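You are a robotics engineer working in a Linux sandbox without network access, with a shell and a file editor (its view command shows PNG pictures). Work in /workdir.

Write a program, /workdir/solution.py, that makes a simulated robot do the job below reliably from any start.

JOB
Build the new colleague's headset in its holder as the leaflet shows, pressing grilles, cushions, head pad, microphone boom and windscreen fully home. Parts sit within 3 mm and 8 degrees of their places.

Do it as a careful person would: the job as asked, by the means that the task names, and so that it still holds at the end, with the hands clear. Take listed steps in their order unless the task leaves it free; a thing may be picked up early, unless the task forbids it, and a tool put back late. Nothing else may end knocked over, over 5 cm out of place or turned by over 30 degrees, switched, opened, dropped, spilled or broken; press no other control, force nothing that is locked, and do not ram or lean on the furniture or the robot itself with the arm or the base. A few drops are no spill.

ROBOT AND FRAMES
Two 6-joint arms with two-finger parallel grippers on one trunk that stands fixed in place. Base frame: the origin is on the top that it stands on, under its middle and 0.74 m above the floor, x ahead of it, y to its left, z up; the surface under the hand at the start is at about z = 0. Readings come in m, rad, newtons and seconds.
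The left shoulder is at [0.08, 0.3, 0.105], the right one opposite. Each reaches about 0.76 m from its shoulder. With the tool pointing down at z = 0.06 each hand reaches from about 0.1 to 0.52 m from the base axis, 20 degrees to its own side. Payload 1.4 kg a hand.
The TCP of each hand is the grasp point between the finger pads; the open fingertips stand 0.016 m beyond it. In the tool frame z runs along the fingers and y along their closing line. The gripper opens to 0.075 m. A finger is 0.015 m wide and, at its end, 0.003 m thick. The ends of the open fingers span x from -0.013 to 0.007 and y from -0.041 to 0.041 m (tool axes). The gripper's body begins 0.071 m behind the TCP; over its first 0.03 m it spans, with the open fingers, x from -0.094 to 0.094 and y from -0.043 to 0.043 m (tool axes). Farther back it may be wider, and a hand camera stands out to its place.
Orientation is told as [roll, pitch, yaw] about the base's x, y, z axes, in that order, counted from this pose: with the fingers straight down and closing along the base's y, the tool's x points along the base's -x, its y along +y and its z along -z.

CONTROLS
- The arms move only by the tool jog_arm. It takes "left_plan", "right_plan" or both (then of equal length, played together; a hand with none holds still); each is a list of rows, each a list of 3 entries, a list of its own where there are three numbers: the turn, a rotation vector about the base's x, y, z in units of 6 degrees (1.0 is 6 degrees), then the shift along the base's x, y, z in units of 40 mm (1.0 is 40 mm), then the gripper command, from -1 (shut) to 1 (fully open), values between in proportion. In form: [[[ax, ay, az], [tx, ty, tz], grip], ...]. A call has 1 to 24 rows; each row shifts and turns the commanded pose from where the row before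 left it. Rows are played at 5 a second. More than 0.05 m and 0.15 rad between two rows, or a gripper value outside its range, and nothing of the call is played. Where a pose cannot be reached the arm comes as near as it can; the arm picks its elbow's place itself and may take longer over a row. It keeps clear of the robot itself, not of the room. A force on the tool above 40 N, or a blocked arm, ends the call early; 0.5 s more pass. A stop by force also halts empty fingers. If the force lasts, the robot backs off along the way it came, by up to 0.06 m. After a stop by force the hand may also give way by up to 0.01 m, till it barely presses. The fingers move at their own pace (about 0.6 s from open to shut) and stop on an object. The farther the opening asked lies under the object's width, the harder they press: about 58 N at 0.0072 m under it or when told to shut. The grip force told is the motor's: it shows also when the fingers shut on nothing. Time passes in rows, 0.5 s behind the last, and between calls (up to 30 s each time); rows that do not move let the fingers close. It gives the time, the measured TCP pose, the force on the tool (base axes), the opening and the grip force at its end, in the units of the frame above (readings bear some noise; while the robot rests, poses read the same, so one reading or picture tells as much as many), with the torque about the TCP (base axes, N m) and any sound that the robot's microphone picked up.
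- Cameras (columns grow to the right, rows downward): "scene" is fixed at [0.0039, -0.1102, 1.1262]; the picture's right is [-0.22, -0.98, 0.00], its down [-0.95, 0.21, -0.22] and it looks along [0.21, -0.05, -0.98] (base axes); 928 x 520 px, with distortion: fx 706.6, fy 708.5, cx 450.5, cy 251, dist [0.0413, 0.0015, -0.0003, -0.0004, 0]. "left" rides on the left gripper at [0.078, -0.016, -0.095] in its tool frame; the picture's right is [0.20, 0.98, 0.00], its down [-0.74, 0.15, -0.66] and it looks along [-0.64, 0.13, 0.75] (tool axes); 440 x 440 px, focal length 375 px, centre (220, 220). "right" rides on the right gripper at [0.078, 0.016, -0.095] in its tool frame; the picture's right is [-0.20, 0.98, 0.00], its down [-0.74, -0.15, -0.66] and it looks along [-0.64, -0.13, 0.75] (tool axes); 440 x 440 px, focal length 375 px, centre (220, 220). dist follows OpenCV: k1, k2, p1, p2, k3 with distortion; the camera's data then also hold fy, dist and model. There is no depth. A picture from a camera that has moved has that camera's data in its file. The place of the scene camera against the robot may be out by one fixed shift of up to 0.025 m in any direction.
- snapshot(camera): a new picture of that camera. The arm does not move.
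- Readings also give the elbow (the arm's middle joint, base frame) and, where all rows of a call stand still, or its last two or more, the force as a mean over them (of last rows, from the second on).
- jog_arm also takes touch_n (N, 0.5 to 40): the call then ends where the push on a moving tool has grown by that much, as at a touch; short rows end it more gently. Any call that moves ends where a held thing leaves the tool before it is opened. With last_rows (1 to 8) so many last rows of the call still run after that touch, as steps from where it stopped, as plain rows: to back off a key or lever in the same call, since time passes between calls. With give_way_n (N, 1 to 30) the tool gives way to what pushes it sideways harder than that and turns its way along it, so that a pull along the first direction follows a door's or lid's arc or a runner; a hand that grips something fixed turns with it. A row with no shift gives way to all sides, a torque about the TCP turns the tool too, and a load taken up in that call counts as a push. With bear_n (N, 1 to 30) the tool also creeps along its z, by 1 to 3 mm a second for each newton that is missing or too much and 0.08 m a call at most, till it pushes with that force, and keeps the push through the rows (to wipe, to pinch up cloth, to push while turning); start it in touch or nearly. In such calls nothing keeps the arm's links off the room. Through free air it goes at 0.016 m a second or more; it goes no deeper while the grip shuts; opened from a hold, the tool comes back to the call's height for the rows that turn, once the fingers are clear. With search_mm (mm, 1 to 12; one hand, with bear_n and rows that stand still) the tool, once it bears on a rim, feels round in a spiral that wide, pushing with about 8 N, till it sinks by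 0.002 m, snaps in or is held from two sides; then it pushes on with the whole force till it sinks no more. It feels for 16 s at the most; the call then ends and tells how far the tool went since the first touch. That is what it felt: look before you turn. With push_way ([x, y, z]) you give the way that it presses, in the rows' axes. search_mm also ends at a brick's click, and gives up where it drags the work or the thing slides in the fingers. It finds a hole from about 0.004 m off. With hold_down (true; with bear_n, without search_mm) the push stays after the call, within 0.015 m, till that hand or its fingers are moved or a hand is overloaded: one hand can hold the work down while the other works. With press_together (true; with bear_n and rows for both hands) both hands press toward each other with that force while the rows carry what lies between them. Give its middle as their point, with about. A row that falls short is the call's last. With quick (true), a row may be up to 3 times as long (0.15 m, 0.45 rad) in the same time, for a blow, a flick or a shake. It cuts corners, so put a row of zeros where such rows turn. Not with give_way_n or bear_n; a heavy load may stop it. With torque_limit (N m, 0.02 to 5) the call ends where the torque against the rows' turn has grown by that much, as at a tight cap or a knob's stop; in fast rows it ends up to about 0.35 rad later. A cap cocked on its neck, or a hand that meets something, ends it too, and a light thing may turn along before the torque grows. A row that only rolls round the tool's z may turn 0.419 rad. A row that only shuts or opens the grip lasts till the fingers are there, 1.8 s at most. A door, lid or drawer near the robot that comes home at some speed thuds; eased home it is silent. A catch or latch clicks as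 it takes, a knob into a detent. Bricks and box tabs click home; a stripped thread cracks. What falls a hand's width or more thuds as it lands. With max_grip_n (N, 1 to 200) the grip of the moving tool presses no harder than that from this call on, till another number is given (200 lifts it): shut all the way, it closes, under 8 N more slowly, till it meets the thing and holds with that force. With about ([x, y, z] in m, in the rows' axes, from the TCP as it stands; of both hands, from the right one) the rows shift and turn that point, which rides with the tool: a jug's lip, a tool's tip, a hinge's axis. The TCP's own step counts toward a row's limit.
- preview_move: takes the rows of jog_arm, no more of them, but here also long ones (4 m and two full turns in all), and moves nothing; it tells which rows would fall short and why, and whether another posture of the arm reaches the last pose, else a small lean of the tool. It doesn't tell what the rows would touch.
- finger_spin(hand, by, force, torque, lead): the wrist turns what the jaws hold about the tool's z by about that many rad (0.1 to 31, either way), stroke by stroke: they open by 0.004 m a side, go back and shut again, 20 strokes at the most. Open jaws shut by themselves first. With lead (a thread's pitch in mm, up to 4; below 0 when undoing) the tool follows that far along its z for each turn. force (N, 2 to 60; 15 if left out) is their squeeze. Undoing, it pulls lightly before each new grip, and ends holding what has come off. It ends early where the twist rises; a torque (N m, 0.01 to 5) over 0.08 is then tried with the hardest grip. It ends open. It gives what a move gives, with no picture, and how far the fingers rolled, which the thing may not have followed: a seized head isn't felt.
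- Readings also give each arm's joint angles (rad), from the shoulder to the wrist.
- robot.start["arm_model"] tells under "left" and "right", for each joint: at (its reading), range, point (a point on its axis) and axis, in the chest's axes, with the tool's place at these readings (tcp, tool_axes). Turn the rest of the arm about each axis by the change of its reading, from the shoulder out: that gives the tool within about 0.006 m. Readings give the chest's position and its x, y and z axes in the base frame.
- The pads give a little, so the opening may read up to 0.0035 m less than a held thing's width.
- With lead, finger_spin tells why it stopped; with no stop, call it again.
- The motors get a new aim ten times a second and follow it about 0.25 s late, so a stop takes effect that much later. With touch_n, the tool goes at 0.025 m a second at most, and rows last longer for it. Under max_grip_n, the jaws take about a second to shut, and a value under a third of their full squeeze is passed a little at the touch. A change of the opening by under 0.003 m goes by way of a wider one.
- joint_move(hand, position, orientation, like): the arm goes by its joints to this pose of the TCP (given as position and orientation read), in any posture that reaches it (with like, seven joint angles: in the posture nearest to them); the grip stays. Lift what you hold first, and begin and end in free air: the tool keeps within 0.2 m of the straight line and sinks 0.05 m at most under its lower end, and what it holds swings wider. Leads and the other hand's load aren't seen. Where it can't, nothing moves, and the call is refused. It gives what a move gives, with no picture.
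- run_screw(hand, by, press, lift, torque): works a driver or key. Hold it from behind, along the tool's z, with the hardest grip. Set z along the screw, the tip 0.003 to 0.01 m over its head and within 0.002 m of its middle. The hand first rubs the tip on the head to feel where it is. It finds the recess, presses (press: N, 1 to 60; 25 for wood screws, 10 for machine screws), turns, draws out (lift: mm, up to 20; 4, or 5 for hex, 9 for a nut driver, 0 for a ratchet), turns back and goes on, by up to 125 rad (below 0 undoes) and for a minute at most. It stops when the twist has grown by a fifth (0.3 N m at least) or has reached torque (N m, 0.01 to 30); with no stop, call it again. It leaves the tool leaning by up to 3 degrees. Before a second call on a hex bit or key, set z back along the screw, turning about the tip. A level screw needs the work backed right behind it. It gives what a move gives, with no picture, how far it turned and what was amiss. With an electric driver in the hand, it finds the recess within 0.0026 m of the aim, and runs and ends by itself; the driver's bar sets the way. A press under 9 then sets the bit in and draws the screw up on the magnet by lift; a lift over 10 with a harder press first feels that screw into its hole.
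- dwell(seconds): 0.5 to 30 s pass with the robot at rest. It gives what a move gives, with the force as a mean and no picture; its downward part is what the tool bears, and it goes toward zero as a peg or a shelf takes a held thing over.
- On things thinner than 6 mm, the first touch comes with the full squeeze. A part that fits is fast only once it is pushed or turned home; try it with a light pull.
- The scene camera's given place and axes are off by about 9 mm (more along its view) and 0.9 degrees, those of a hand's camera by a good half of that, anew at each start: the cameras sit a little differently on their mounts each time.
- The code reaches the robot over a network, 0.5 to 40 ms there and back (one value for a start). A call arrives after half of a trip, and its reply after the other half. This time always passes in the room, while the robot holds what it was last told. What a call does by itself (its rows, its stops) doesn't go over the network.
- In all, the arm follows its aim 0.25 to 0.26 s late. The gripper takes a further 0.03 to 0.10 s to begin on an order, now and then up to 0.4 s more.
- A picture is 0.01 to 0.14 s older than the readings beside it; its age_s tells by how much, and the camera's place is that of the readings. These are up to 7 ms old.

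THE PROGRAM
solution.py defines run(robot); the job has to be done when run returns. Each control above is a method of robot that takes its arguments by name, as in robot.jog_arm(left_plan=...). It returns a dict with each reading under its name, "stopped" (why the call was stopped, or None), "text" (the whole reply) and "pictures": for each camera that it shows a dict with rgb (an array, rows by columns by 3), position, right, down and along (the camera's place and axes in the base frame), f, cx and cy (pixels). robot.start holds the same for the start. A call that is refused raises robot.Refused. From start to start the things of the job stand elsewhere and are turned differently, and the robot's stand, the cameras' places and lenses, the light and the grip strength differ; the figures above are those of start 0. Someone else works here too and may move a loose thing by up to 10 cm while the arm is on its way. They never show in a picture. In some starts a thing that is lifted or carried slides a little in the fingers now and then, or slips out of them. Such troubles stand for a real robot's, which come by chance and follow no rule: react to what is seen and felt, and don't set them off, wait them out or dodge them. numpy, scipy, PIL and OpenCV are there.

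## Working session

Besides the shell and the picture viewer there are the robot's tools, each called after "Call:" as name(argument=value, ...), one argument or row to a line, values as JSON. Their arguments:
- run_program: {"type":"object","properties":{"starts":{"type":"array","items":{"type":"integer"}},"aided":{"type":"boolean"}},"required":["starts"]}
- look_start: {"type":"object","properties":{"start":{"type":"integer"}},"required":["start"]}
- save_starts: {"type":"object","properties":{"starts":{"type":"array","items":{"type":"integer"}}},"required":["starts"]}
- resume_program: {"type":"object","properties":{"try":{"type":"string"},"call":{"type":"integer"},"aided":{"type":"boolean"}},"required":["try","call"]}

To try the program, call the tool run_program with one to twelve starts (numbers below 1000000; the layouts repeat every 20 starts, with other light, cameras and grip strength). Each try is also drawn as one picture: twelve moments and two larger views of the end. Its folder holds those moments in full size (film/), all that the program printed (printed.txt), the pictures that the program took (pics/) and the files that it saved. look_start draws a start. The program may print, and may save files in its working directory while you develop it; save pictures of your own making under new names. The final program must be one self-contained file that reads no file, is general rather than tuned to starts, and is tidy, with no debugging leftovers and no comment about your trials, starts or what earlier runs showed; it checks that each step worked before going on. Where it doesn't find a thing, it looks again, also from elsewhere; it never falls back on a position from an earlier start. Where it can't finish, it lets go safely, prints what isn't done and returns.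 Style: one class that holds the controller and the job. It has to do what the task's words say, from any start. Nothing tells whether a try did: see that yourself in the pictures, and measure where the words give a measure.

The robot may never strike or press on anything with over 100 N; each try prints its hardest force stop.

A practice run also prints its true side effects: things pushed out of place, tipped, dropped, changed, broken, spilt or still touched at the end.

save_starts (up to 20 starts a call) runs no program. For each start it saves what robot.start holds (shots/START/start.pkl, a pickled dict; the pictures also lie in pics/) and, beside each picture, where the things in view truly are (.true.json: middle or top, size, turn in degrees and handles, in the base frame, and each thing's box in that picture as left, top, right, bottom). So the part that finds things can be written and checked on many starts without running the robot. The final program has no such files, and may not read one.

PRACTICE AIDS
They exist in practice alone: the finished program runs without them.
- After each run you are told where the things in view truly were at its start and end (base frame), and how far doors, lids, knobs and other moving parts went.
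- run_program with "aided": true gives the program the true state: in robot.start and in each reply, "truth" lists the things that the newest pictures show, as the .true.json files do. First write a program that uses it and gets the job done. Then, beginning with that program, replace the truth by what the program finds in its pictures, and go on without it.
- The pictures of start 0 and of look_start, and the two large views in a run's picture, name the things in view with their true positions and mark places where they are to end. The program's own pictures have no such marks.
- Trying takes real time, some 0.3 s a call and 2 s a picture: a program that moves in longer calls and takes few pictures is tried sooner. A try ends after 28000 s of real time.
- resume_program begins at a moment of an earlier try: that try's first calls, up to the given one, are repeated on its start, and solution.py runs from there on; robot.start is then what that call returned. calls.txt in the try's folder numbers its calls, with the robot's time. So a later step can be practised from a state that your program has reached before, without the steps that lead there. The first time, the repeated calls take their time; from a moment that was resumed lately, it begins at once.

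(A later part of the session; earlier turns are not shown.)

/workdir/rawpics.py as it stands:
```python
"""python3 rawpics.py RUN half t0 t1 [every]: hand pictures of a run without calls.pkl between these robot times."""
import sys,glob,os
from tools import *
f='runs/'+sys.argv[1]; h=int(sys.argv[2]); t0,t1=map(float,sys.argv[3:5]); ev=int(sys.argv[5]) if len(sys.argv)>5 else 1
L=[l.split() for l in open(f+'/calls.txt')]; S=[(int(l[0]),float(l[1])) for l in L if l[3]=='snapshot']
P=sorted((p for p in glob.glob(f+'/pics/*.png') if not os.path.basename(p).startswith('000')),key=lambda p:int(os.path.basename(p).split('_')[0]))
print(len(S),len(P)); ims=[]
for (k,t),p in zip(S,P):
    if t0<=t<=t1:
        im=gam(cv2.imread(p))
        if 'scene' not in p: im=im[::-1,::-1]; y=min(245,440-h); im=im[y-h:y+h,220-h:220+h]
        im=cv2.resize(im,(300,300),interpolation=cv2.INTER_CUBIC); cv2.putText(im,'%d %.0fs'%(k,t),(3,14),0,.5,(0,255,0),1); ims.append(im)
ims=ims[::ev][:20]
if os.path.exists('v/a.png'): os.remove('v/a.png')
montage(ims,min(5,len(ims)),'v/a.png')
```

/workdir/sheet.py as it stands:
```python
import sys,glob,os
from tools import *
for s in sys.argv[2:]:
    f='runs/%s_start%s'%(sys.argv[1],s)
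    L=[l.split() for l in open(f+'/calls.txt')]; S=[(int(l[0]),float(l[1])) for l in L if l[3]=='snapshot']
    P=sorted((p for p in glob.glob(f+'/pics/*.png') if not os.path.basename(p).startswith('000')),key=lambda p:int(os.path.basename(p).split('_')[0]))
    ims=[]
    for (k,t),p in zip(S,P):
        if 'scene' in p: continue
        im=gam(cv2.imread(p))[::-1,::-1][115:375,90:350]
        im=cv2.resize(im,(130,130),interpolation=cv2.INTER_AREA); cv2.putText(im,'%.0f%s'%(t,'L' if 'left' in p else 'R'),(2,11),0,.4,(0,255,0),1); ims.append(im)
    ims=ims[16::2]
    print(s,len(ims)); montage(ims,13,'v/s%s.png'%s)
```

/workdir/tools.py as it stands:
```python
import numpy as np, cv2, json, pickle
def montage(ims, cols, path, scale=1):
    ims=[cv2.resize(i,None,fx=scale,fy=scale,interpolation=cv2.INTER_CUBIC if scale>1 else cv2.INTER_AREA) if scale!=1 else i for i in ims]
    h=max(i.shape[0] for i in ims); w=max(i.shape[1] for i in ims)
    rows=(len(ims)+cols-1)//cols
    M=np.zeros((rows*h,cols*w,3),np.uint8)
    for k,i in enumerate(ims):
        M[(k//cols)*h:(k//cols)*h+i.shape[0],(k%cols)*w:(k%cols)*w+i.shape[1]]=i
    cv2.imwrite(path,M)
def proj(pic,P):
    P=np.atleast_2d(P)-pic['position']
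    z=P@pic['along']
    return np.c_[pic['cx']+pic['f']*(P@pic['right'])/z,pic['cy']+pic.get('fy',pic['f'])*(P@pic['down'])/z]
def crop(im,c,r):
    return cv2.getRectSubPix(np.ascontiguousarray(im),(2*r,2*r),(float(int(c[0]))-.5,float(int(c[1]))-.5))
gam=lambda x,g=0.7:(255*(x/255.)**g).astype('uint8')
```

View /workdir/v/a.png

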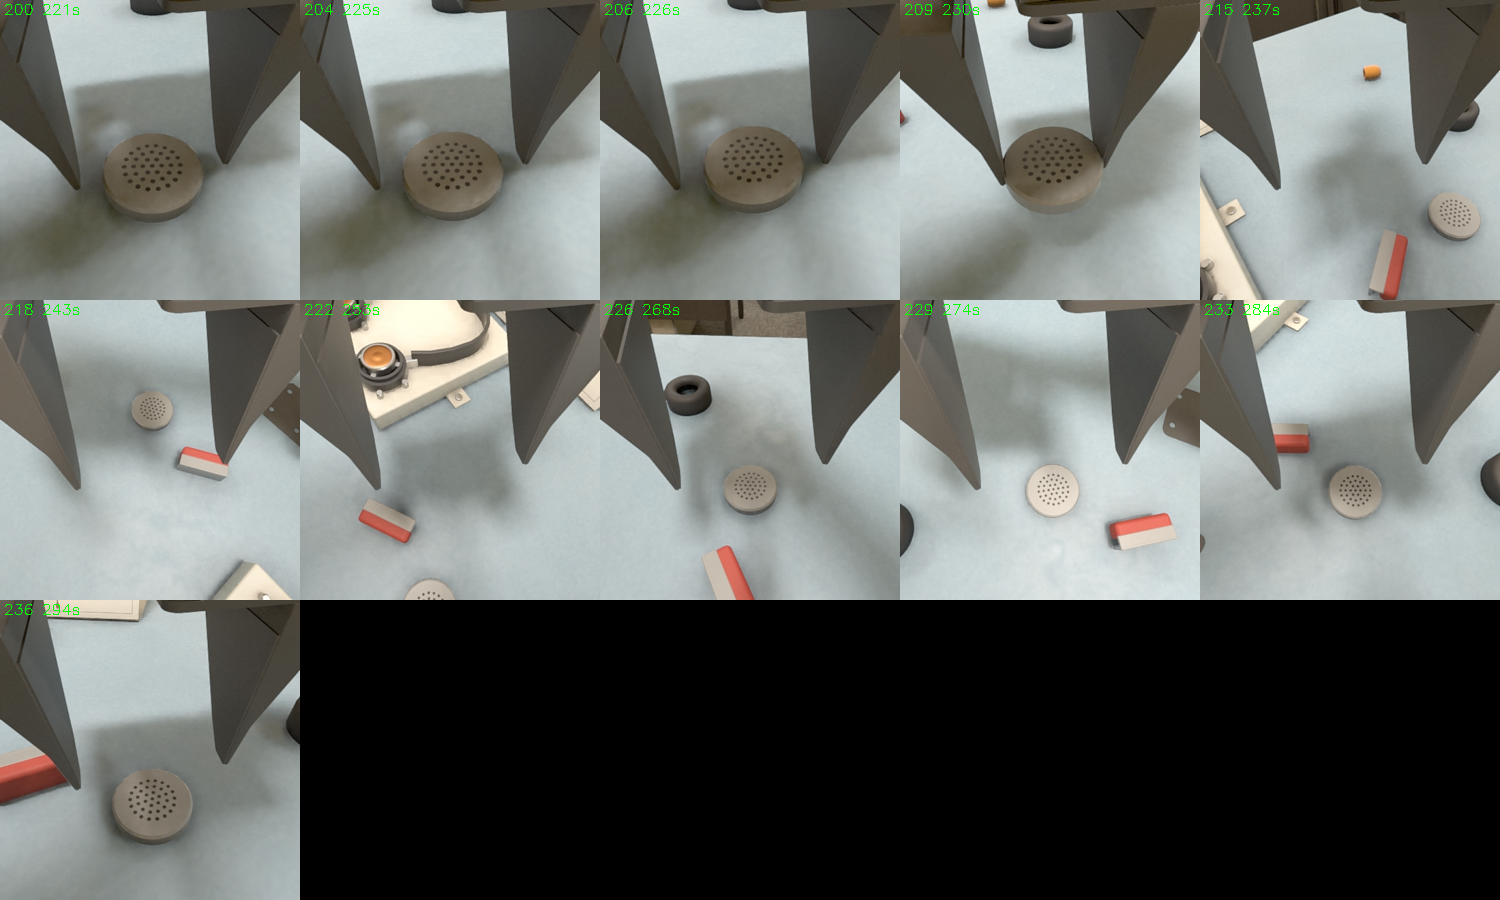

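```bash
cd /workdir && python3 rawpics.py 057_start133 220 585 625; cp v/a.png v/b1.png; awk '$2>585 && $2<625' runs/057_start133/calls.txt | tr '\n' ';'; echo; python3 rawpics.py 057_start134 220 1100 1140; cp v/a.png v/b2.png;  awk '$2>1100 && $2<1140' runs/057_start134/calls.txt | tr '\n' ';'; echo; cat src/9_run.py
```

```text
255 255
530 585.3 s jog_arm;531 586.2 s jog_arm;532 586.2 s snapshot;533 588.4 s jog_arm;534 589.9 s jog_arm;535 589.9 s snapshot;536 593.4 s jog_arm;537 594.7 s preview_move;538 600.1 s jog_arm;539 604.9 s jog_arm;540 604.9 s snapshot;541 606.3 s jog_arm;542 607.6 s jog_arm;543 608.7 s jog_arm;544 610.0 s jog_arm;545 611.6 s jog_arm;546 611.6 s preview_move;547 616.4 s jog_arm;548 616.4 s snapshot;549 616.6 s preview_move;550 620.9 s jog_arm;551 620.9 s snapshot;552 622.3 s jog_arm;553 622.3 s snapshot;554 623.4 s jog_arm;555 623.4 s snapshot;556 624.8 s jog_arm;
268 268
765 1100.3 s jog_arm;766 1100.3 s snapshot;767 1101.8 s jog_arm;768 1101.9 s snapshot;769 1103.4 s jog_arm;770 1103.4 s snapshot;771 1105.6 s jog_arm;772 1107.1 s jog_arm;773 1107.1 s snapshot;774 1107.2 s preview_move;775 1112.5 s jog_arm;776 1114.5 s jog_arm;777 1115.2 s preview_move;778 1119.4 s jog_arm;779 1119.4 s snapshot;780 1120.7 s jog_arm;781 1122.0 s jog_arm;782 1123.2 s jog_arm;783 1124.5 s jog_arm;784 1126.0 s jog_arm;785 1126.3 s preview_move;786 1131.4 s jog_arm;787 1131.4 s snapshot;788 1131.6 s preview_move;789 1136.5 s jog_arm;790 1136.5 s snapshot;791 1137.8 s jog_arm;792 1137.8 s snapshot;793 1139.2 s jog_arm;794 1139.2 s snapshot;


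def run(robot):
    HeadsetBuilder(robot).build()
```

View /workdir/v/b1.png

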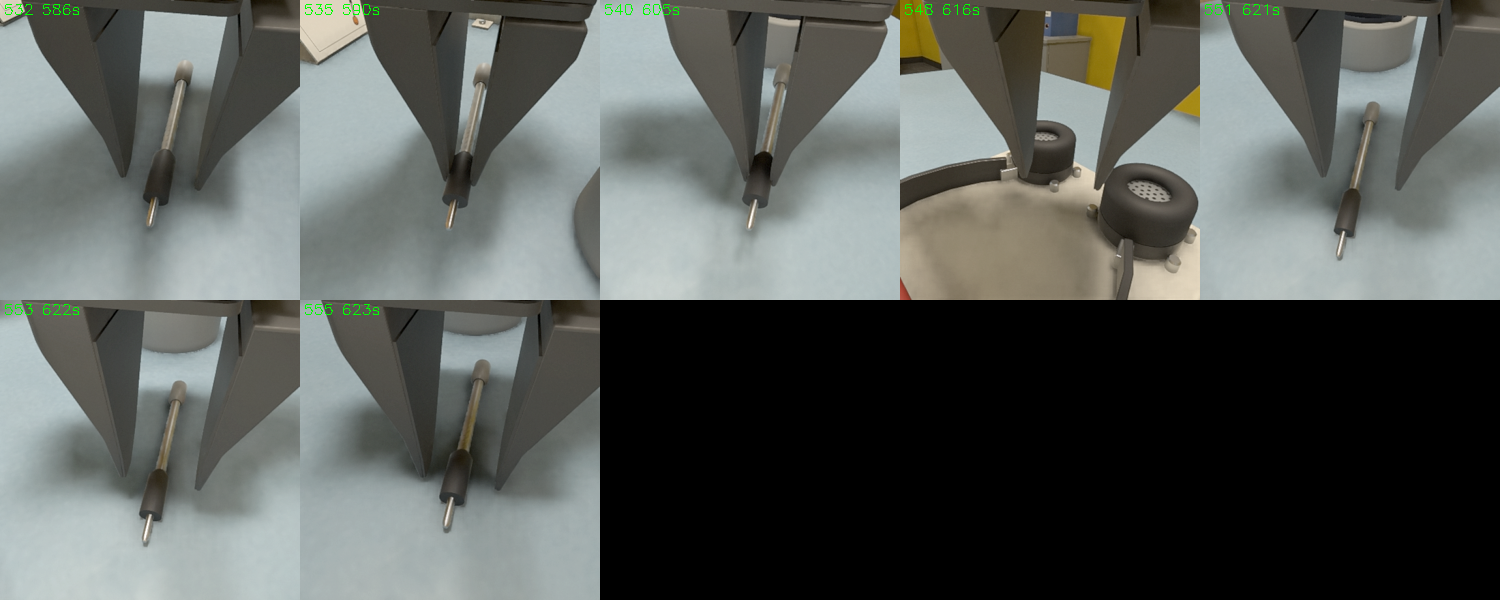

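View /workdir/v/b2.png

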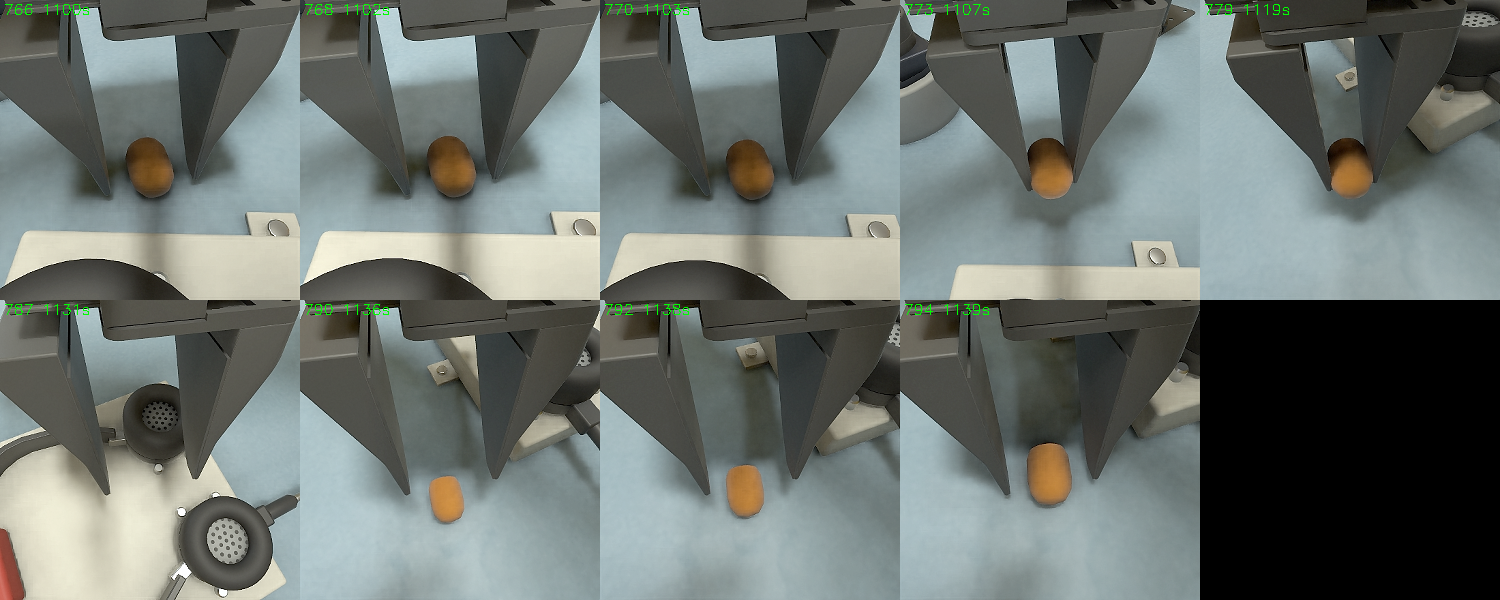

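```bash
cd /workdir && cmp solution.py runs/057_start135/solution.py && grep -n "^class \|^def " solution.py; grep -n "print(" solution.py; grep -n -i "trial\|debug\|todo\|earlier\|start [0-9]\|run [0-9]\|practice\|aided\|imwrite\|\.save" solution.py; awk 'length>120' solution.py | wc -l; python3 -m pyflakes solution.py 2>/dev/null | head; sed -n 1,90p solution.py; python3 - <<'EOF'
import ast,re
s=open('solution.py').read(); t=ast.parse(s)
names=[f.name for c in t.body if isinstance(c,ast.ClassDef) for f in c.body if isinstance(f,ast.FunctionDef)]
print(len(names),[n for n in names if len(re.findall(r'\b'+n+r'\b',s))<2])
EOF
```

```text
19:def pose(p=(0, 0, 0), R=np.eye(3)):
26:def turn(vector):
31:def spun(axis, angles):
35:def flat(x, y, yaw=0.0, z=0.0):
39:def heading(T):
43:def inverse(T):
48:def carry(T, points):
52:def shifted(T, way):
56:def nudge(T, step):
61:def step_between(A, B):
67:def upward(tools):
73:def distance(A, B):
77:def spread(shift, angle):
88:def arm_model(given, chest):
95:def forward(model, q):
109:def backward(model, T, offsets=0.0):
136:def piece(points, tone, layer, facing=None):
142:def placed(shape, T, lift=0):
147:def box(xs, ys, zs):
151:def rounded_box(xs, ys, zs, radius):
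157:def lathe(profile, centre=(0, 0, 0), axis=2, sides=48):
164:def ring(radius, z=0, centre=(0, 0, 0), count=12):
168:def finger_shape(opening):
186:def frame_shape():
196:def cup_shape(side, depth):
219:def grille_shape():
226:def line(xs, y, z):
250:def part_kind(name, size, shape, marks, pinch, width, yaws=(0,), spins=(0,), sides=(0,), lying=False):
342:def slant(kind, T):
347:def lies_flat(kind, T):
351:def grips_anyhow(kind, T):
366:def build_step(kind, place, stroke, forces, poke=None, yaw=0, way=-UP, lean=45, leeway=20, wobble=0):
390:def solid(T, size, rounding=0.0):
410:def part_solid(kind, T):
414:def gaps(solids, points):
424:def hand_balls(side, opening):
436:def link_balls(points):
443:def arm_balls(model, side, q):
450:def part_balls(kind):
459:def view_of(picture):
467:def pixels(view, points):
473:def grown(mask, by):
477:def paint(view, shape, T):
488:def colours(view):
516:def shows(view, colour, points):
525:def match(view, marks, places, least, unseen=0.5, top=0.0):
542:def peaks(places, score, radius):
556:def spot(view, marks, cells, yaws, least, z=0.0, top=0.0):
567:def spot_parts(view, kind, cells, least):
579:def outline(view, shape, T):
610:def nearest_edges(view, uv, edge, width):
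631:def fit(view, shape, guess, prior, start, widths):
657:def edge_doubt(view, shape, T):
665:def best_fit(view, shape, guess, prior, starts, first_width):
672:def free_fit(view, shape, T, doubt, first_width):
679:def laid_flat(view, T, height):
685:def fit_part(view, kind, T):
706:def sightings(view, kind, T, score, least):
720:def spot_blobs(view, kind, cells):
725:def edge_map(view, known):
736:def coloured_cells(views, kind, cells):
745:def attitudes(kind):
762:def rough_poses(views, kind, cells):
787:def likeness(view, kind, T):
798:def fit_in_views(views, kind, T):
835:def row(step, opening):
840:class HeadsetBuilder:
2089:def run(robot):
2042:            print("Pressed home, but perhaps not snapped in:", ", ".join(s.kind.name for s in doubted))
2080:            print(f"Stopped: {trouble}. Not mounted:", ", ".join(s.kind.name for s in STEPS[len(self.mounted):]))
2086:            print(f"The hands aren't clear: {trouble}")
0
"""Builds the headset in its holder, step by step as the leaflet shows."""
import re
from types import SimpleNamespace as Record

import cv2
import numpy as np
from scipy.ndimage import grey_opening
from scipy.sparse.csgraph import dijkstra
from scipy.spatial.transform import Rotation

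MM = 1e-3
DEG = np.pi / 180
UP = np.array([0.0, 0.0, 1.0])
DOWN = np.diag([-1.0, 1.0, -1.0, 1.0])


# ---------------------------------------------------------------- poses (4 x 4, also stacked)

def pose(p=(0, 0, 0), R=np.eye(3)):
    p = np.asarray(p, float)
    T = np.zeros(np.broadcast_shapes(p.shape[:-1], R.shape[:-2]) + (4, 4))
    T[..., :3, :3], T[..., :3, 3], T[..., 3, 3] = R, p, 1
    return T


def turn(vector):
    vector = np.array(vector, float)
    return Rotation.from_rotvec(vector.reshape(-1, 3)).as_matrix().reshape(vector.shape + (3,))


def spun(axis, angles):
    return pose(R=turn(np.multiply.outer(angles, np.eye(3)[axis])))


def flat(x, y, yaw=0.0, z=0.0):
    return pose(np.stack(np.broadcast_arrays(x, y, z), -1)) @ spun(2, yaw)


def heading(T):
    return np.arctan2(T[..., 1, 0], T[..., 0, 0])


def inverse(T):
    R = np.swapaxes(T[..., :3, :3], -1, -2)
    return pose(-(R @ T[..., :3, 3:])[..., 0], R)


def carry(T, points):
    return np.asarray(points, float) @ np.swapaxes(T[..., :3, :3], -1, -2) + T[..., None, :3, 3]


def shifted(T, way):
    return pose(T[..., :3, 3] + way, T[..., :3, :3])


def nudge(T, step):
    """T shifted by step[:3] and turned about its own origin by step[3:], in the outer axes."""
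    return pose(T[..., :3, 3] + step[..., :3], turn(step[..., 3:]) @ T[..., :3, :3])


def step_between(A, B):
    R = B[..., :3, :3] @ np.swapaxes(A[..., :3, :3], -1, -2)
    vector = Rotation.from_matrix(R.reshape(-1, 3, 3)).as_rotvec().reshape(R.shape[:-1])
    return np.concatenate([B[..., :3, 3] - A[..., :3, 3], vector], -1)


def upward(tools):
    """The steepest way in the fingers' plane, on which they pass what lies between them."""
    way = UP - tools[..., :3, 1] * tools[..., 2:3, 1]
    return way / np.linalg.norm(way, axis=-1, keepdims=True)


def distance(A, B):
    return np.linalg.norm(A[..., :3, 3] - B[..., :3, 3], axis=-1)


def spread(shift, angle):
    """The covariance of a nudge with these deviations along and about the three axes."""
    return np.diag(np.square(np.r_[np.broadcast_to(shift, 3), np.broadcast_to(angle, 3)]))


# ---------------------------------------------------------------- kinematics

JOINTS = [0, 1, 3, 4, 5, 6]
SHOULDER_OFFSET, WRIST_OFFSET, WRIST = 0.02, 0.0739, (-0.0441, 0.0, -0.1663)


def arm_model(given, chest):
    axis = np.array(given["axis"])[JOINTS]
    return Record(at=np.array(given["at"])[JOINTS], limits=np.array(given["range"])[JOINTS],
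112 ['__init__']
```

```bash
cd /workdir && tail -190 solution.py
```

```text
        way = self.holder()[:3, :3] @ step.way
        self.steer(arm, self.aim_at(step, seat, step.stroke + 0.003))
        for tolerance in np.geomspace(0.0007, 0.0018, 9):
            if not self.see_work(arm):
                return False
            if self.trim(arm, self.aim_at(step, seat, step.stroke + 0.002), self.nose(step), way, tolerance, 0.002):
                return True
        return self.see_work(arm) and self.off_seat(arm, step)[1] < 0.0025

    def push_home(self, arm, step, seat):
        """Pushes the held part in, harder each time it sticks, till it snaps or, if it only rests there, is down."""
        way, snaps, stuck, blind = self.holder()[:3, :3] @ step.way, self.snaps, 0, 0
        short = self.off_seat(arm, step)[0]
        for _ in range(len(step.forces) + 6):
            force, nose, before = step.forces[stuck], step.kind.nose, short
            rock = step.wobble * (stuck > 2) * np.array([0, np.cos(2.4 * stuck), np.sin(2.4 * stuck)])
            rocked = seat @ pose(nose, turn(rock)) @ pose(-nose)
            aim = self.aim_at(step, rocked, max(short - 0.008, min(short, 0) - 0.002))
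            self.press(arm, aim, self.nose(step), way * force)
            if self.snaps > snaps:
                return True
            self.loosen(HOLDER, spread((0.0003, 0.0003, 0), (0, 0, 0.003)))
            blind = 0 if self.see_work(arm) else blind + 1
            short, aside = self.off_seat(arm, step)
            if aside > 0.004 and not step.wobble or force > 8 and short > step.stroke - 0.0015 or blind > 4:
                return False
            if short < 0.0013 and (not step.snaps or force > 8 and not step.wobble):
                return True
            stuck += before - short < 0.003
            if stuck == len(step.forces):
                break
        return not step.wobble and short < 0.0017

    def back_off(self, arm, way):
        """Draws the hand a little out of the headset. If the headset comes along, the hand returns: False."""
        start, before = self.tool(arm), self.camera(arm, self.x)
        self.shift(arm, 0.007 * way)
        view = self.look(arm)
        if arm.held is not None:
            self.see_held(arm, view)
        stayed, came = (free_fit(view, self.assembly(), T @ self.holder(), spread(0.0007, 0.003), 2).support
                        for T in (pose(), view.camera @ inverse(before)))
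        free = came < max(stayed + 0.1, 0.4)
        if not free:
            self.steer(arm, start)
        return free

    def draw_out(self, arm, step, seat):
        """Takes the held part back to before its seat. False if it is stuck there."""
        short, aside = self.off_seat(arm, step)
        outside = short > step.stroke or step.kind.lying and aside > 0.005
        free = outside or self.back_off(arm, -self.holder()[:3, :3] @ step.way)
        if free:
            self.steer(arm, self.aim_at(step, seat, step.stroke + 0.012), 0.005)
        return free

    def release(self, arm):
        """Opens the fingers in the headset, less wide where they wedge in it, and draws them out."""
        kind, arm.held, way = arm.held, None, upward(self.tool(arm))
        self.set_grip(arm, kind.ajar)
        for attempt in range(3):
            if attempt or self.width(arm) < kind.ajar - 0.0009:
                self.set_grip(arm, (kind.width + self.width(arm)) / 2)
            if self.back_off(arm, way):
                break
        self.shift(arm, 0.033 * way)
        self.loosen(HOLDER, spread((0.0005, 0.0005, 0), (0, 0, 0.005)))

    def mount(self, arm, step):
        """Puts the held part into its seat and lets go. False if it didn't get there."""
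        kind = step.kind
        cost = self.reach_seat(arm, step, inverse(self.part())[None])[0]
        seat = step.seat @ kind.spins[cost.argmin()]
        if not (np.isfinite(cost.min()) and self.travel(arm, self.aim_at(step, seat, step.stroke + 0.018))):
            return False
        for _ in range(4):
            seen = self.see_work(arm)
            slid = np.linalg.norm(carry(kind.spins @ inverse(self.part()), [PADS]) - kind.pinch, axis=2).min()
            if slid > step.leeway:
                break
            home = seen and self.line_up(arm, step, seat) and self.push_home(arm, step, seat)
            self.relax(arm)
            if not home and self.draw_out(arm, step, seat):
                continue
            snapped, grip = step.snaps and self.unlatched() < 0, inverse(self.part())
            self.release(arm)
            if self.sits(arm, step, seat) or snapped:
                return True
            if not self.grasp(arm, kind, grip, kind.caught):
                self.miss(kind, (self.holder() @ seat)[:3, 3])
                break
            if not self.draw_out(arm, step, seat):
                self.release(arm)
                return True
        return False

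    def sits(self, arm, step, seat):
        """Looks whether the part that was let go lies in line with its seat. As it lies, it is the part at hand."""
        view = self.look(arm)
        self.mounted.append(step)
        self.see_holder(arm, view)
        self.mounted.pop()
        T = self.holder() @ seat
        view, doubt = self.blank_before(view, step.kind, T), spread((0.002, 0.002, 0.001), (0.03, 0.03, 0.1))
        fits = [free_fit(view, step.kind.shape, start, doubt, 4) for start in shifted(T, AROUND)]
        found = max(fits, key=lambda f: f.support)
        self.part_anchor = pose(laid_flat(view, found.pose, T[2, 3])[:3, 3], T[:3, :3])
        self.forget(PART, doubt)
        aside = np.cross((inverse(self.holder()) @ self.part() - seat)[:3, 3], step.way)
        return found.support > 0.3 and np.linalg.norm(aside) < 0.0025

    def poke(self, step):
        """Presses a mounted part on with the fingertips till a catch snaps."""
        H, solids, snaps = self.holder(), self.solids(frame=False), self.snaps
        way, leans, tips = H[:3, :3] @ step.way, np.radians([0, 12, -12, 24, -24]), TIPS - (0.003, 0, 0)
        hands = spun(2, heading(H) + np.radians([90, -90]))[:, None, None] @ spun(0, leans)[:, None] @ spun(1, leans)
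        tools = shifted(hands.reshape(-1, 4, 4) @ DOWN @ pose(-tips), carry(H @ step.seat, [step.poke[:3]])[0])
        aboves = shifted(tools, 0.02 * (upward(tools) - way))
        cost = np.array([sum(self.rate(arm, T, step.poke[3], solids) for T in (shifted(tools, -0.012 * way), aboves))
                         + 4 * tools[:, 2, 2] + 2 * np.linalg.norm(arm.model.point[0] - H[:3, 3]) for arm in self.arms])
        which, best = np.unravel_index(cost.argmin(), cost.shape)
        arm, tool = self.arms[which], inverse(H) @ tools[best]
        self.prepare(arm)
        if np.isfinite(cost.min()) and self.hover(arm, aboves[best], step.poke[3]):
            self.see_holder(arm, self.look(arm))
            self.steer(arm, shifted(self.holder() @ tool, -0.006 * way))
            for force in sorted(set(step.forces))[1:]:
                if self.snaps == snaps:
                    self.press(arm, self.holder() @ tool, tips, way * force)
            self.relax(arm)
            self.steer(arm, shifted(self.holder() @ tool, -0.006 * way))
            self.lift(arm)

    def fasten(self):
        """Presses parts home again as long as a catch is open: the latest one or, if one has popped, all in turn."""
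        catches = [s for s in self.mounted if s.snaps]
        doubted = catches if self.pops else catches[-1:]
        for step in doubted[::-1] + doubted:
            if self.unlatched() > 0:
                self.poke(step)
        if self.unlatched() > 0:
            print("Pressed home, but perhaps not snapped in:", ", ".join(s.kind.name for s in doubted))
        self.snaps, self.pops = len(catches), 0

    def inspect(self, arm):
        """Makes sure that the headset still lies in its holder."""
        self.loosen(HOLDER, spread((0.002, 0.002, 0), (0, 0, 0.02)))
        for span in (0.2, 0.27, 0.16):
            view = self.look_from(arm, *self.outlooks(arm, carry(self.holder(), [(0.03, 0, 0.04)])[0], span))
            if view is not None and self.see_holder(arm, view):
                return
        raise RuntimeError("the headset isn't seen in its holder")

    def carry_out(self, step):
        """Gets a step's part into its seat, in as many goes as that takes."""
        self.tried = []
        for attempt in range(36):
            try:
                self.empty_hands()
                self.fasten()
                arm = self.fetch(step, 0.02 * attempt)
                if arm is not None:
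                    if self.mount(arm, step):
                        self.mounted.append(step)
                        return
                    self.empty_hands()
                    self.inspect(arm)
            except InterruptedError as drop:
                self.follow_drop(*drop.args)
        raise RuntimeError(f"the {step.kind.name} doesn't get into its place")

    def build(self):
        """Does the job. Whatever stops it, what the hands hold is set down and the arms are drawn back."""
        try:
            self.get_bearings()
            for step in STEPS:
                self.carry_out(step)
            self.fasten()
        except Exception as trouble:
            print(f"Stopped: {trouble}. Not mounted:", ", ".join(s.kind.name for s in STEPS[len(self.mounted):]))
        try:
            self.empty_hands()
            for arm in self.arms:
                self.park(arm)
        except Exception as trouble:
            print(f"The hands aren't clear: {trouble}")


def run(robot):
    HeadsetBuilder(robot).build()
```

Call:
run_program(
  starts=[136,137,138,139,140,141,142,143,144,145],
)

```text
start 136: the program ran to its end; ended at 847 s after 718 calls; force stops 0; side effects: none; picture: runs/058_start136/film.png
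truly, at the start (base frame, m): radio board middle [0.158, -0.244, 0.006], turned -88.0 degrees; headset battery middle [0.2, -0.293, 0.006], turned -145.0 degrees; speaker middle [0.289, 0.229, 0.006], turned -23.0 degrees; speaker middle [0.03, -0.471, 0.006], turned 110.0 degrees; speaker grille middle [0.214, 0.165, 0.005], turned 19.0 degrees; ear cushion middle [0.162, -0.037, 0.013], turned -17.0 degrees; speaker grille middle [0.268, -0.427, 0.005], turned 15.0 degrees; ear cushion middle [0.133, -0.619, 0.013], turned 46.0 degrees; head pad middle [0.462, -0.517, 0.012], turned -18.0 degrees; microphone boom middle [0.256, 0.035, 0.006], turned 32.0 degrees; foam windscreen middle [0.403, -0.455, 0.011], turned 9.0 degrees
truly, at the end (base frame, m): speaker middle [0.281, -0.15, 0.052], turned -30.0 degrees; speaker grille middle [0.279, -0.25, 0.055], turned 69.0 degrees; ear cushion middle [0.281, -0.15, 0.057], turned -6.0 degrees; speaker grille middle [0.281, -0.15, 0.055], turned 49.0 degrees; ear cushion middle [0.279, -0.25, 0.057], turned 65.0 degrees; head pad middle [0.427, -0.204, 0.044], turned -92.0 degrees; microphone boom middle [0.184, -0.147, 0.036], turned -93.0 degrees; foam windscreen middle [0.123, -0.144, 0.036], turned -93.0 degrees; headset frame middle [0.334, -0.201, 0.041], turned -92.0 degrees

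start 137: the program ran to its end; ended at 907 s after 821 calls; force stops 0; side effects: none; picture: runs/058_start137/film.png
truly, at the start (base frame, m): radio board middle [0.299, 0.155, 0.006], turned 4.0 degrees; headset battery middle [0.302, -0.228, 0.006], turned 123.0 degrees; speaker middle [0.167, -0.093, 0.006], turned 106.0 degrees; speaker middle [0.564, -0.213, 0.006], turned 143.0 degrees; speaker grille middle [0.233, 0.184, 0.005], turned 78.0 degrees; ear cushion middle [0.252, 0.077, 0.013], turned 29.0 degrees; speaker grille middle [0.457, -0.317, 0.005], turned -86.0 degrees; ear cushion middle [0.772, -0.278, 0.013], turned 35.0 degrees; head pad middle [0.368, -0.538, 0.012], turned 25.0 degrees; microphone boom middle [0.17, 0.011, 0.006], turned 45.0 degrees; foam windscreen middle [0.66, -0.424, 0.011], turned 37.0 degrees; headset frame middle [0.378, -0.117, 0.041], turned -45.0 degrees; leaflet middle [0.558, 0.063, 0.133], turned -45.0 degrees
truly, at the end (base frame, m): speaker grille middle [0.305, -0.119, 0.055], turned 84.0 degrees; ear cushion middle [0.305, -0.119, 0.057], turned 44.0 degrees; speaker grille middle [0.375, -0.191, 0.055], turned -46.0 degrees; ear cushion middle [0.375, -0.191, 0.057], turned 92.0 degrees; head pad middle [0.445, -0.052, 0.044], turned -46.0 degrees; microphone boom middle [0.235, -0.188, 0.036], turned -46.0 degrees; foam windscreen middle [0.191, -0.23, 0.035], turned -46.0 degrees; headset frame middle [0.379, -0.117, 0.041], turned -46.0 degrees

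start 138: the program ran to its end; ended at 697 s after 598 calls; force stops 0; side effects: none; picture: runs/058_start138/film.png
truly, at the start (base frame, m): radio board middle [0.353, 0.016, 0.006], turned 128.0 degrees; headset battery middle [0.255, -0.457, 0.006], turned -43.0 degrees; speaker middle [0.42, 0.016, 0.006], turned 30.0 degrees; speaker middle [0.183, -0.363, 0.006], turned -168.0 degrees; speaker grille middle [0.133, 0.118, 0.005], turned -68.0 degrees; ear cushion middle [0.329, 0.268, 0.013], turned 176.0 degrees; speaker grille middle [0.074, -0.479, 0.005], turned 174.0 degrees; ear cushion middle [0.288, -0.648, 0.013], turned 18.0 degrees; head pad middle [0.209, -0.533, 0.012], turned -113.0 degrees; microphone boom middle [0.255, -0.001, 0.006], turned 0.0 degrees; foam windscreen middle [0.424, -0.605, 0.011], turned 10.0 degrees; headset frame middle [0.334, -0.2, 0.041], turned -90.0 degrees
truly, at the end (base frame, m): speaker grille middle [0.281, -0.15, 0.055], turned -31.0 degrees; ear cushion middle [0.281, -0.15, 0.057], turned 157.0 degrees; speaker grille middle [0.279, -0.25, 0.055], turned 179.0 degrees; ear cushion middle [0.279, -0.25, 0.057], turned 22.0 degrees; head pad middle [0.427, -0.204, 0.044], turned -91.0 degrees; microphone boom middle [0.184, -0.147, 0.036], turned -93.0 degrees; foam windscreen middle [0.123, -0.144, 0.035], turned -93.0 degrees; headset frame middle [0.334, -0.201, 0.041], turned -92.0 degrees

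start 139: the program ran to its end; ended at 714 s after 594 calls; force stops 0; side effects: none; picture: runs/058_start139/film.png
truly, at the start (base frame, m): radio board middle [0.146, 0.231, 0.006], turned -84.0 degrees; headset battery middle [0.268, -0.46, 0.006], turned 116.0 degrees; speaker middle [0.27, 0.141, 0.006], turned 167.0 degrees; speaker middle [0.498, -0.605, 0.006], turned 105.0 degrees; speaker grille middle [0.061, -0.16, 0.005], turned -114.0 degrees; ear cushion middle [0.237, -0.023, 0.013], turned 179.0 degrees; speaker grille middle [0.226, -0.599, 0.005], turned -33.0 degrees; ear cushion middle [0.124, -0.503, 0.013], turned 43.0 degrees; head pad middle [0.267, -0.392, 0.012], turned 7.0 degrees; microphone boom middle [0.388, 0.092, 0.006], turned -3.0 degrees; foam windscreen middle [0.357, -0.466, 0.011], turned 1.0 degrees; headset frame middle [0.284, -0.2, 0.041], turned -90.0 degrees
truly, at the end (base frame, m): speaker grille middle [0.231, -0.25, 0.055], turned -80.0 degrees; ear cushion middle [0.231, -0.15, 0.057], turned 149.0 degrees; speaker grille middle [0.231, -0.15, 0.055], turned -40.0 degrees; ear cushion middle [0.231, -0.25, 0.057], turned 25.0 degrees; head pad middle [0.379, -0.2, 0.044], turned -91.0 degrees; microphone boom middle [0.133, -0.15, 0.036], turned -91.0 degrees; foam windscreen middle [0.072, -0.15, 0.035], turned -90.0 degrees; headset frame middle [0.285, -0.2, 0.041], turned -90.0 degrees

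start 140: the program ran to its end; ended at 714 s after 585 calls; force stops 0; side effects: none; picture: runs/058_start140/film.png
truly, at the start (base frame, m): radio board middle [0.294, 0.209, 0.006], turned 70.0 degrees; headset battery middle [0.373, -0.406, 0.006], turned 91.0 degrees; speaker middle [0.373, 0.339, 0.006], turned 99.0 degrees; speaker middle [0.272, -0.261, 0.006], turned 34.0 degrees; speaker grille middle [0.101, 0.068, 0.005], turned 65.0 degrees; ear cushion middle [0.139, 0.199, 0.013], turned -45.0 degrees; speaker grille middle [0.243, -0.574, 0.005], turned -105.0 degrees; ear cushion middle [0.135, -0.112, 0.013], turned -117.0 degrees; head pad middle [0.168, -0.237, 0.012], turned -25.0 degrees; microphone boom middle [0.302, 0.12, 0.006], turned 36.0 degrees; foam windscreen middle [0.467, -0.447, 0.011], turned 38.0 degrees; headset frame middle [0.334, -0.1, 0.041], turned -90.0 degrees; leaflet middle [0.567, -0.124, 0.133], turned -88.0 degrees
truly, at the end (base frame, m): speaker grille middle [0.281, -0.05, 0.055], turned 59.0 degrees; ear cushion middle [0.279, -0.15, 0.057], turned 145.0 degrees; speaker grille middle [0.279, -0.15, 0.055], turned -101.0 degrees; ear cushion middle [0.281, -0.05, 0.057], turned -110.0 degrees; head pad middle [0.428, -0.102, 0.044], turned -91.0 degrees; microphone boom middle [0.183, -0.048, 0.037], turned -91.0 degrees; foam windscreen middle [0.122, -0.047, 0.038], turned -91.0 degrees; headset frame middle [0.334, -0.101, 0.041], turned -91.0 degrees

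start 141: the program ran to its end; ended at 708 s after 591 calls; force stops 0; side effects: none; picture: runs/058_start141/film.png
truly, at the start (base frame, m): radio board middle [0.369, 0.24, 0.006], turned -172.0 degrees; headset battery middle [0.117, -0.436, 0.006], turned -67.0 degrees; speaker middle [0.105, -0.049, 0.006], turned -25.0 degrees; speaker middle [0.382, -0.357, 0.006], turned -172.0 degrees; speaker grille middle [0.326, 0.024, 0.005], turned 168.0 degrees; ear cushion middle [0.534, 0.11, 0.013], turned 172.0 degrees; speaker grille middle [0.181, -0.111, 0.005], turned -117.0 degrees; ear cushion middle [0.555, -0.494, 0.013], turned -7.0 degrees; head pad middle [0.214, -0.294, 0.012], turned 150.0 degrees; microphone boom middle [0.269, 0.148, 0.006], turned -2.0 degrees; foam windscreen middle [0.239, -0.469, 0.011], turned -7.0 degrees; headset frame middle [0.334, -0.15, 0.041], turned -90.0 degrees; leaflet middle [0.573, -0.183, 0.133], turned -88.0 degrees
truly, at the end (base frame, m): speaker grille middle [0.281, -0.2, 0.055], turned -150.0 degrees; ear cushion middle [0.281, -0.1, 0.057], turned 83.0 degrees; speaker grille middle [0.281, -0.1, 0.055], turned -150.0 degrees; ear cushion middle [0.281, -0.2, 0.057], turned 93.0 degrees; head pad middle [0.429, -0.15, 0.044], turned -90.0 degrees; microphone boom middle [0.184, -0.1, 0.036], turned -91.0 degrees; foam windscreen middle [0.123, -0.1, 0.035], turned -90.0 degrees; headset frame middle [0.335, -0.15, 0.041], turned -90.0 degrees

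start 142: the program ran to its end; ended at 742 s after 656 calls; force stops 0; side effects: none; picture: runs/058_start142/film.png
truly, at the start (base frame, m): radio board middle [0.455, 0.187, 0.006], turned -35.0 degrees; headset battery middle [0.392, -0.28, 0.006], turned 0.0 degrees; speaker middle [0.31, 0.039, 0.006], turned 45.0 degrees; speaker middle [0.083, -0.499, 0.006], turned -40.0 degrees; speaker grille middle [0.44, 0.078, 0.005], turned -23.0 degrees; ear cushion middle [0.181, 0.213, 0.013], turned 101.0 degrees; speaker grille middle [0.159, -0.099, 0.005], turned 78.0 degrees; ear cushion middle [0.314, -0.351, 0.013], turned -40.0 degrees; head pad middle [0.262, -0.572, 0.012], turned -179.0 degrees; microphone boom middle [0.291, 0.22, 0.006], turned 26.0 degrees; foam windscreen middle [0.411, -0.539, 0.011], turned 0.0 degrees; leaflet middle [0.573, -0.284, 0.133], turned -91.0 degrees; headset frame middle [0.334, -0.15, 0.041], turned -90.0 degrees
truly, at the end (base frame, m): speaker grille middle [0.281, -0.2, 0.055], turned -90.0 degrees; ear cushion middle [0.281, -0.2, 0.057], turned 78.0 degrees; speaker grille middle [0.281, -0.1, 0.055], turned 30.0 degrees; ear cushion middle [0.281, -0.1, 0.057], turned 10.0 degrees; head pad middle [0.429, -0.15, 0.044], turned -90.0 degrees; microphone boom middle [0.183, -0.1, 0.036], turned -91.0 degrees; foam windscreen middle [0.122, -0.1, 0.034], turned -90.0 degrees; headset frame middle [0.335, -0.15, 0.041], turned -90.0 degrees

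start 143: the program ran to its end; ended at 774 s after 642 calls; force stops 0; side effects: none; picture: runs/058_start143/film.png
truly, at the start (base frame, m): radio board middle [0.293, 0.061, 0.006], turned 81.0 degrees; headset battery middle [0.22, -0.308, 0.006], turned -114.0 degrees; speaker middle [0.201, 0.016, 0.006], turned 159.0 degrees; speaker middle [0.624, -0.327, 0.006], turned 98.0 degrees; speaker grille middle [0.225, -0.212, 0.005], turned -178.0 degrees; ear cushion middle [0.287, 0.214, 0.013], turned -88.0 degrees; speaker grille middle [0.274, -0.344, 0.005], turned -103.0 degrees; ear cushion middle [0.566, -0.244, 0.013], turned -96.0 degrees; head pad middle [0.462, -0.276, 0.012], turned -79.0 degrees; microphone boom middle [0.099, 0.11, 0.006], turned 72.0 degrees; foam windscreen middle [0.719, -0.221, 0.011], turned 6.0 degrees; headset frame middle [0.378, -0.117, 0.041], turned -45.0 degrees; leaflet middle [0.565, 0.043, 0.133], turned -44.0 degrees
truly, at the end (base frame, m): ear cushion middle [0.375, -0.19, 0.057], turned -114.0 degrees; speaker grille middle [0.305, -0.119, 0.055], turned -105.0 degrees; ear cushion middle [0.305, -0.119, 0.057], turned -2.0 degrees; head pad middle [0.445, -0.051, 0.044], turned -45.0 degrees; microphone boom middle [0.236, -0.188, 0.037], turned -45.0 degrees; foam windscreen middle [0.193, -0.232, 0.038], turned -45.0 degrees; headset frame middle [0.379, -0.117, 0.041], turned -45.0 degrees

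start 144: the program ran to its end; ended at 1368 s after 953 calls; force stops 0; side effects: none; picture: runs/058_start144/film.png
truly, at the start (base frame, m): radio board middle [0.117, 0.174, 0.006], turned -33.0 degrees; headset battery middle [0.133, -0.356, 0.006], turned 68.0 degrees; speaker middle [0.214, 0.065, 0.006], turned -63.0 degrees; speaker middle [0.248, -0.306, 0.006], turned 33.0 degrees; speaker grille middle [0.353, 0.169, 0.005], turned -104.0 degrees; ear cushion middle [0.1, -0.012, 0.013], turned 13.0 degrees; speaker grille middle [0.177, -0.182, 0.005], turned 36.0 degrees; ear cushion middle [0.284, -0.51, 0.013], turned 104.0 degrees; head pad middle [0.401, -0.375, 0.012], turned 122.0 degrees; microphone boom middle [0.296, 0.275, 0.006], turned -32.0 degrees; foam windscreen middle [0.253, -0.439, 0.011], turned 3.0 degrees; headset frame middle [0.334, -0.1, 0.041], turned -90.0 degrees; leaflet middle [0.589, -0.1, 0.133], turned -90.0 degrees
truly, at the end (base frame, m): speaker grille middle [0.281, -0.15, 0.055], turned 140.0 degrees; ear cushion middle [0.281, -0.15, 0.057], turned -37.0 degrees; speaker grille middle [0.281, -0.05, 0.055], turned -30.0 degrees; ear cushion middle [0.281, -0.05, 0.057], turned -162.0 degrees; head pad middle [0.429, -0.1, 0.044], turned -90.0 degrees; microphone boom middle [0.184, -0.051, 0.036], turned -89.0 degrees; foam windscreen middle [0.122, -0.052, 0.036], turned -89.0 degrees; headset frame middle [0.335, -0.1, 0.041], turned -90.0 degrees

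start 145: the program ran to its end; ended at 934 s after 707 calls; force stops 0; side effects: none; picture: runs/058_start145/film.png
truly, at the start (base frame, m): radio board middle [0.762, 0.395, 0.006], turned -150.0 degrees; headset battery middle [0.132, 0.162, 0.006], turned 72.0 degrees; speaker middle [0.787, 0.318, 0.006], turned -172.0 degrees; speaker middle [0.179, 0.138, 0.006], turned 33.0 degrees; speaker grille middle [0.232, 0.226, 0.005], turned 148.0 degrees; ear cushion middle [0.433, 0.346, 0.013], turned 69.0 degrees; speaker grille middle [0.194, 0.043, 0.005], turned 152.0 degrees; ear cushion middle [-0.026, -0.135, 0.013], turned -147.0 degrees; head pad middle [0.164, -0.054, 0.012], turned 165.0 degrees; microphone boom middle [0.604, 0.237, 0.006], turned -37.0 degrees; foam windscreen middle [0.161, -0.229, 0.011], turned -70.0 degrees; headset frame middle [0.378, 0.117, 0.041], turned -135.0 degrees; leaflet middle [0.558, -0.063, 0.133], turned -135.0 degrees
truly, at the end (base frame, m): speaker grille middle [0.305, 0.12, 0.055], turned -175.0 degrees; ear cushion middle [0.376, 0.19, 0.057], turned 34.0 degrees; speaker grille middle [0.376, 0.19, 0.055], turned -175.0 degrees; ear cushion middle [0.305, 0.12, 0.057], turned -145.0 degrees; head pad middle [0.444, 0.05, 0.044], turned -135.0 degrees; microphone boom middle [0.306, 0.259, 0.038], turned -134.0 degrees; foam windscreen middle [0.263, 0.302, 0.038], turned -134.0 degrees; headset frame middle [0.378, 0.116, 0.041], turned -135.0 degrees
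```

```bash
cd /workdir && for s in 136 137 138 139 140 141 142 143 144 145; do echo "== $s: $(cat runs/058_start$s/printed.txt)"; done; sed -i 's/ims=ims\[16::2\]/ims=ims[4::2]/; s/(130,130)/(110,110)/; s/montage(ims,13/montage(ims,15/' sheet.py; python3 sheet.py 058 136 137 138 139 140 141 142 143 144 145
```

```text
== 136: 
== 137: 
== 138: 
== 139: 
== 140: 
== 141: 
== 142: 
== 143: 
== 144: 
== 145: 
136 132
137 150
138 108
139 105
140 103
141 106
142 117
143 110
144 137
145 113
```

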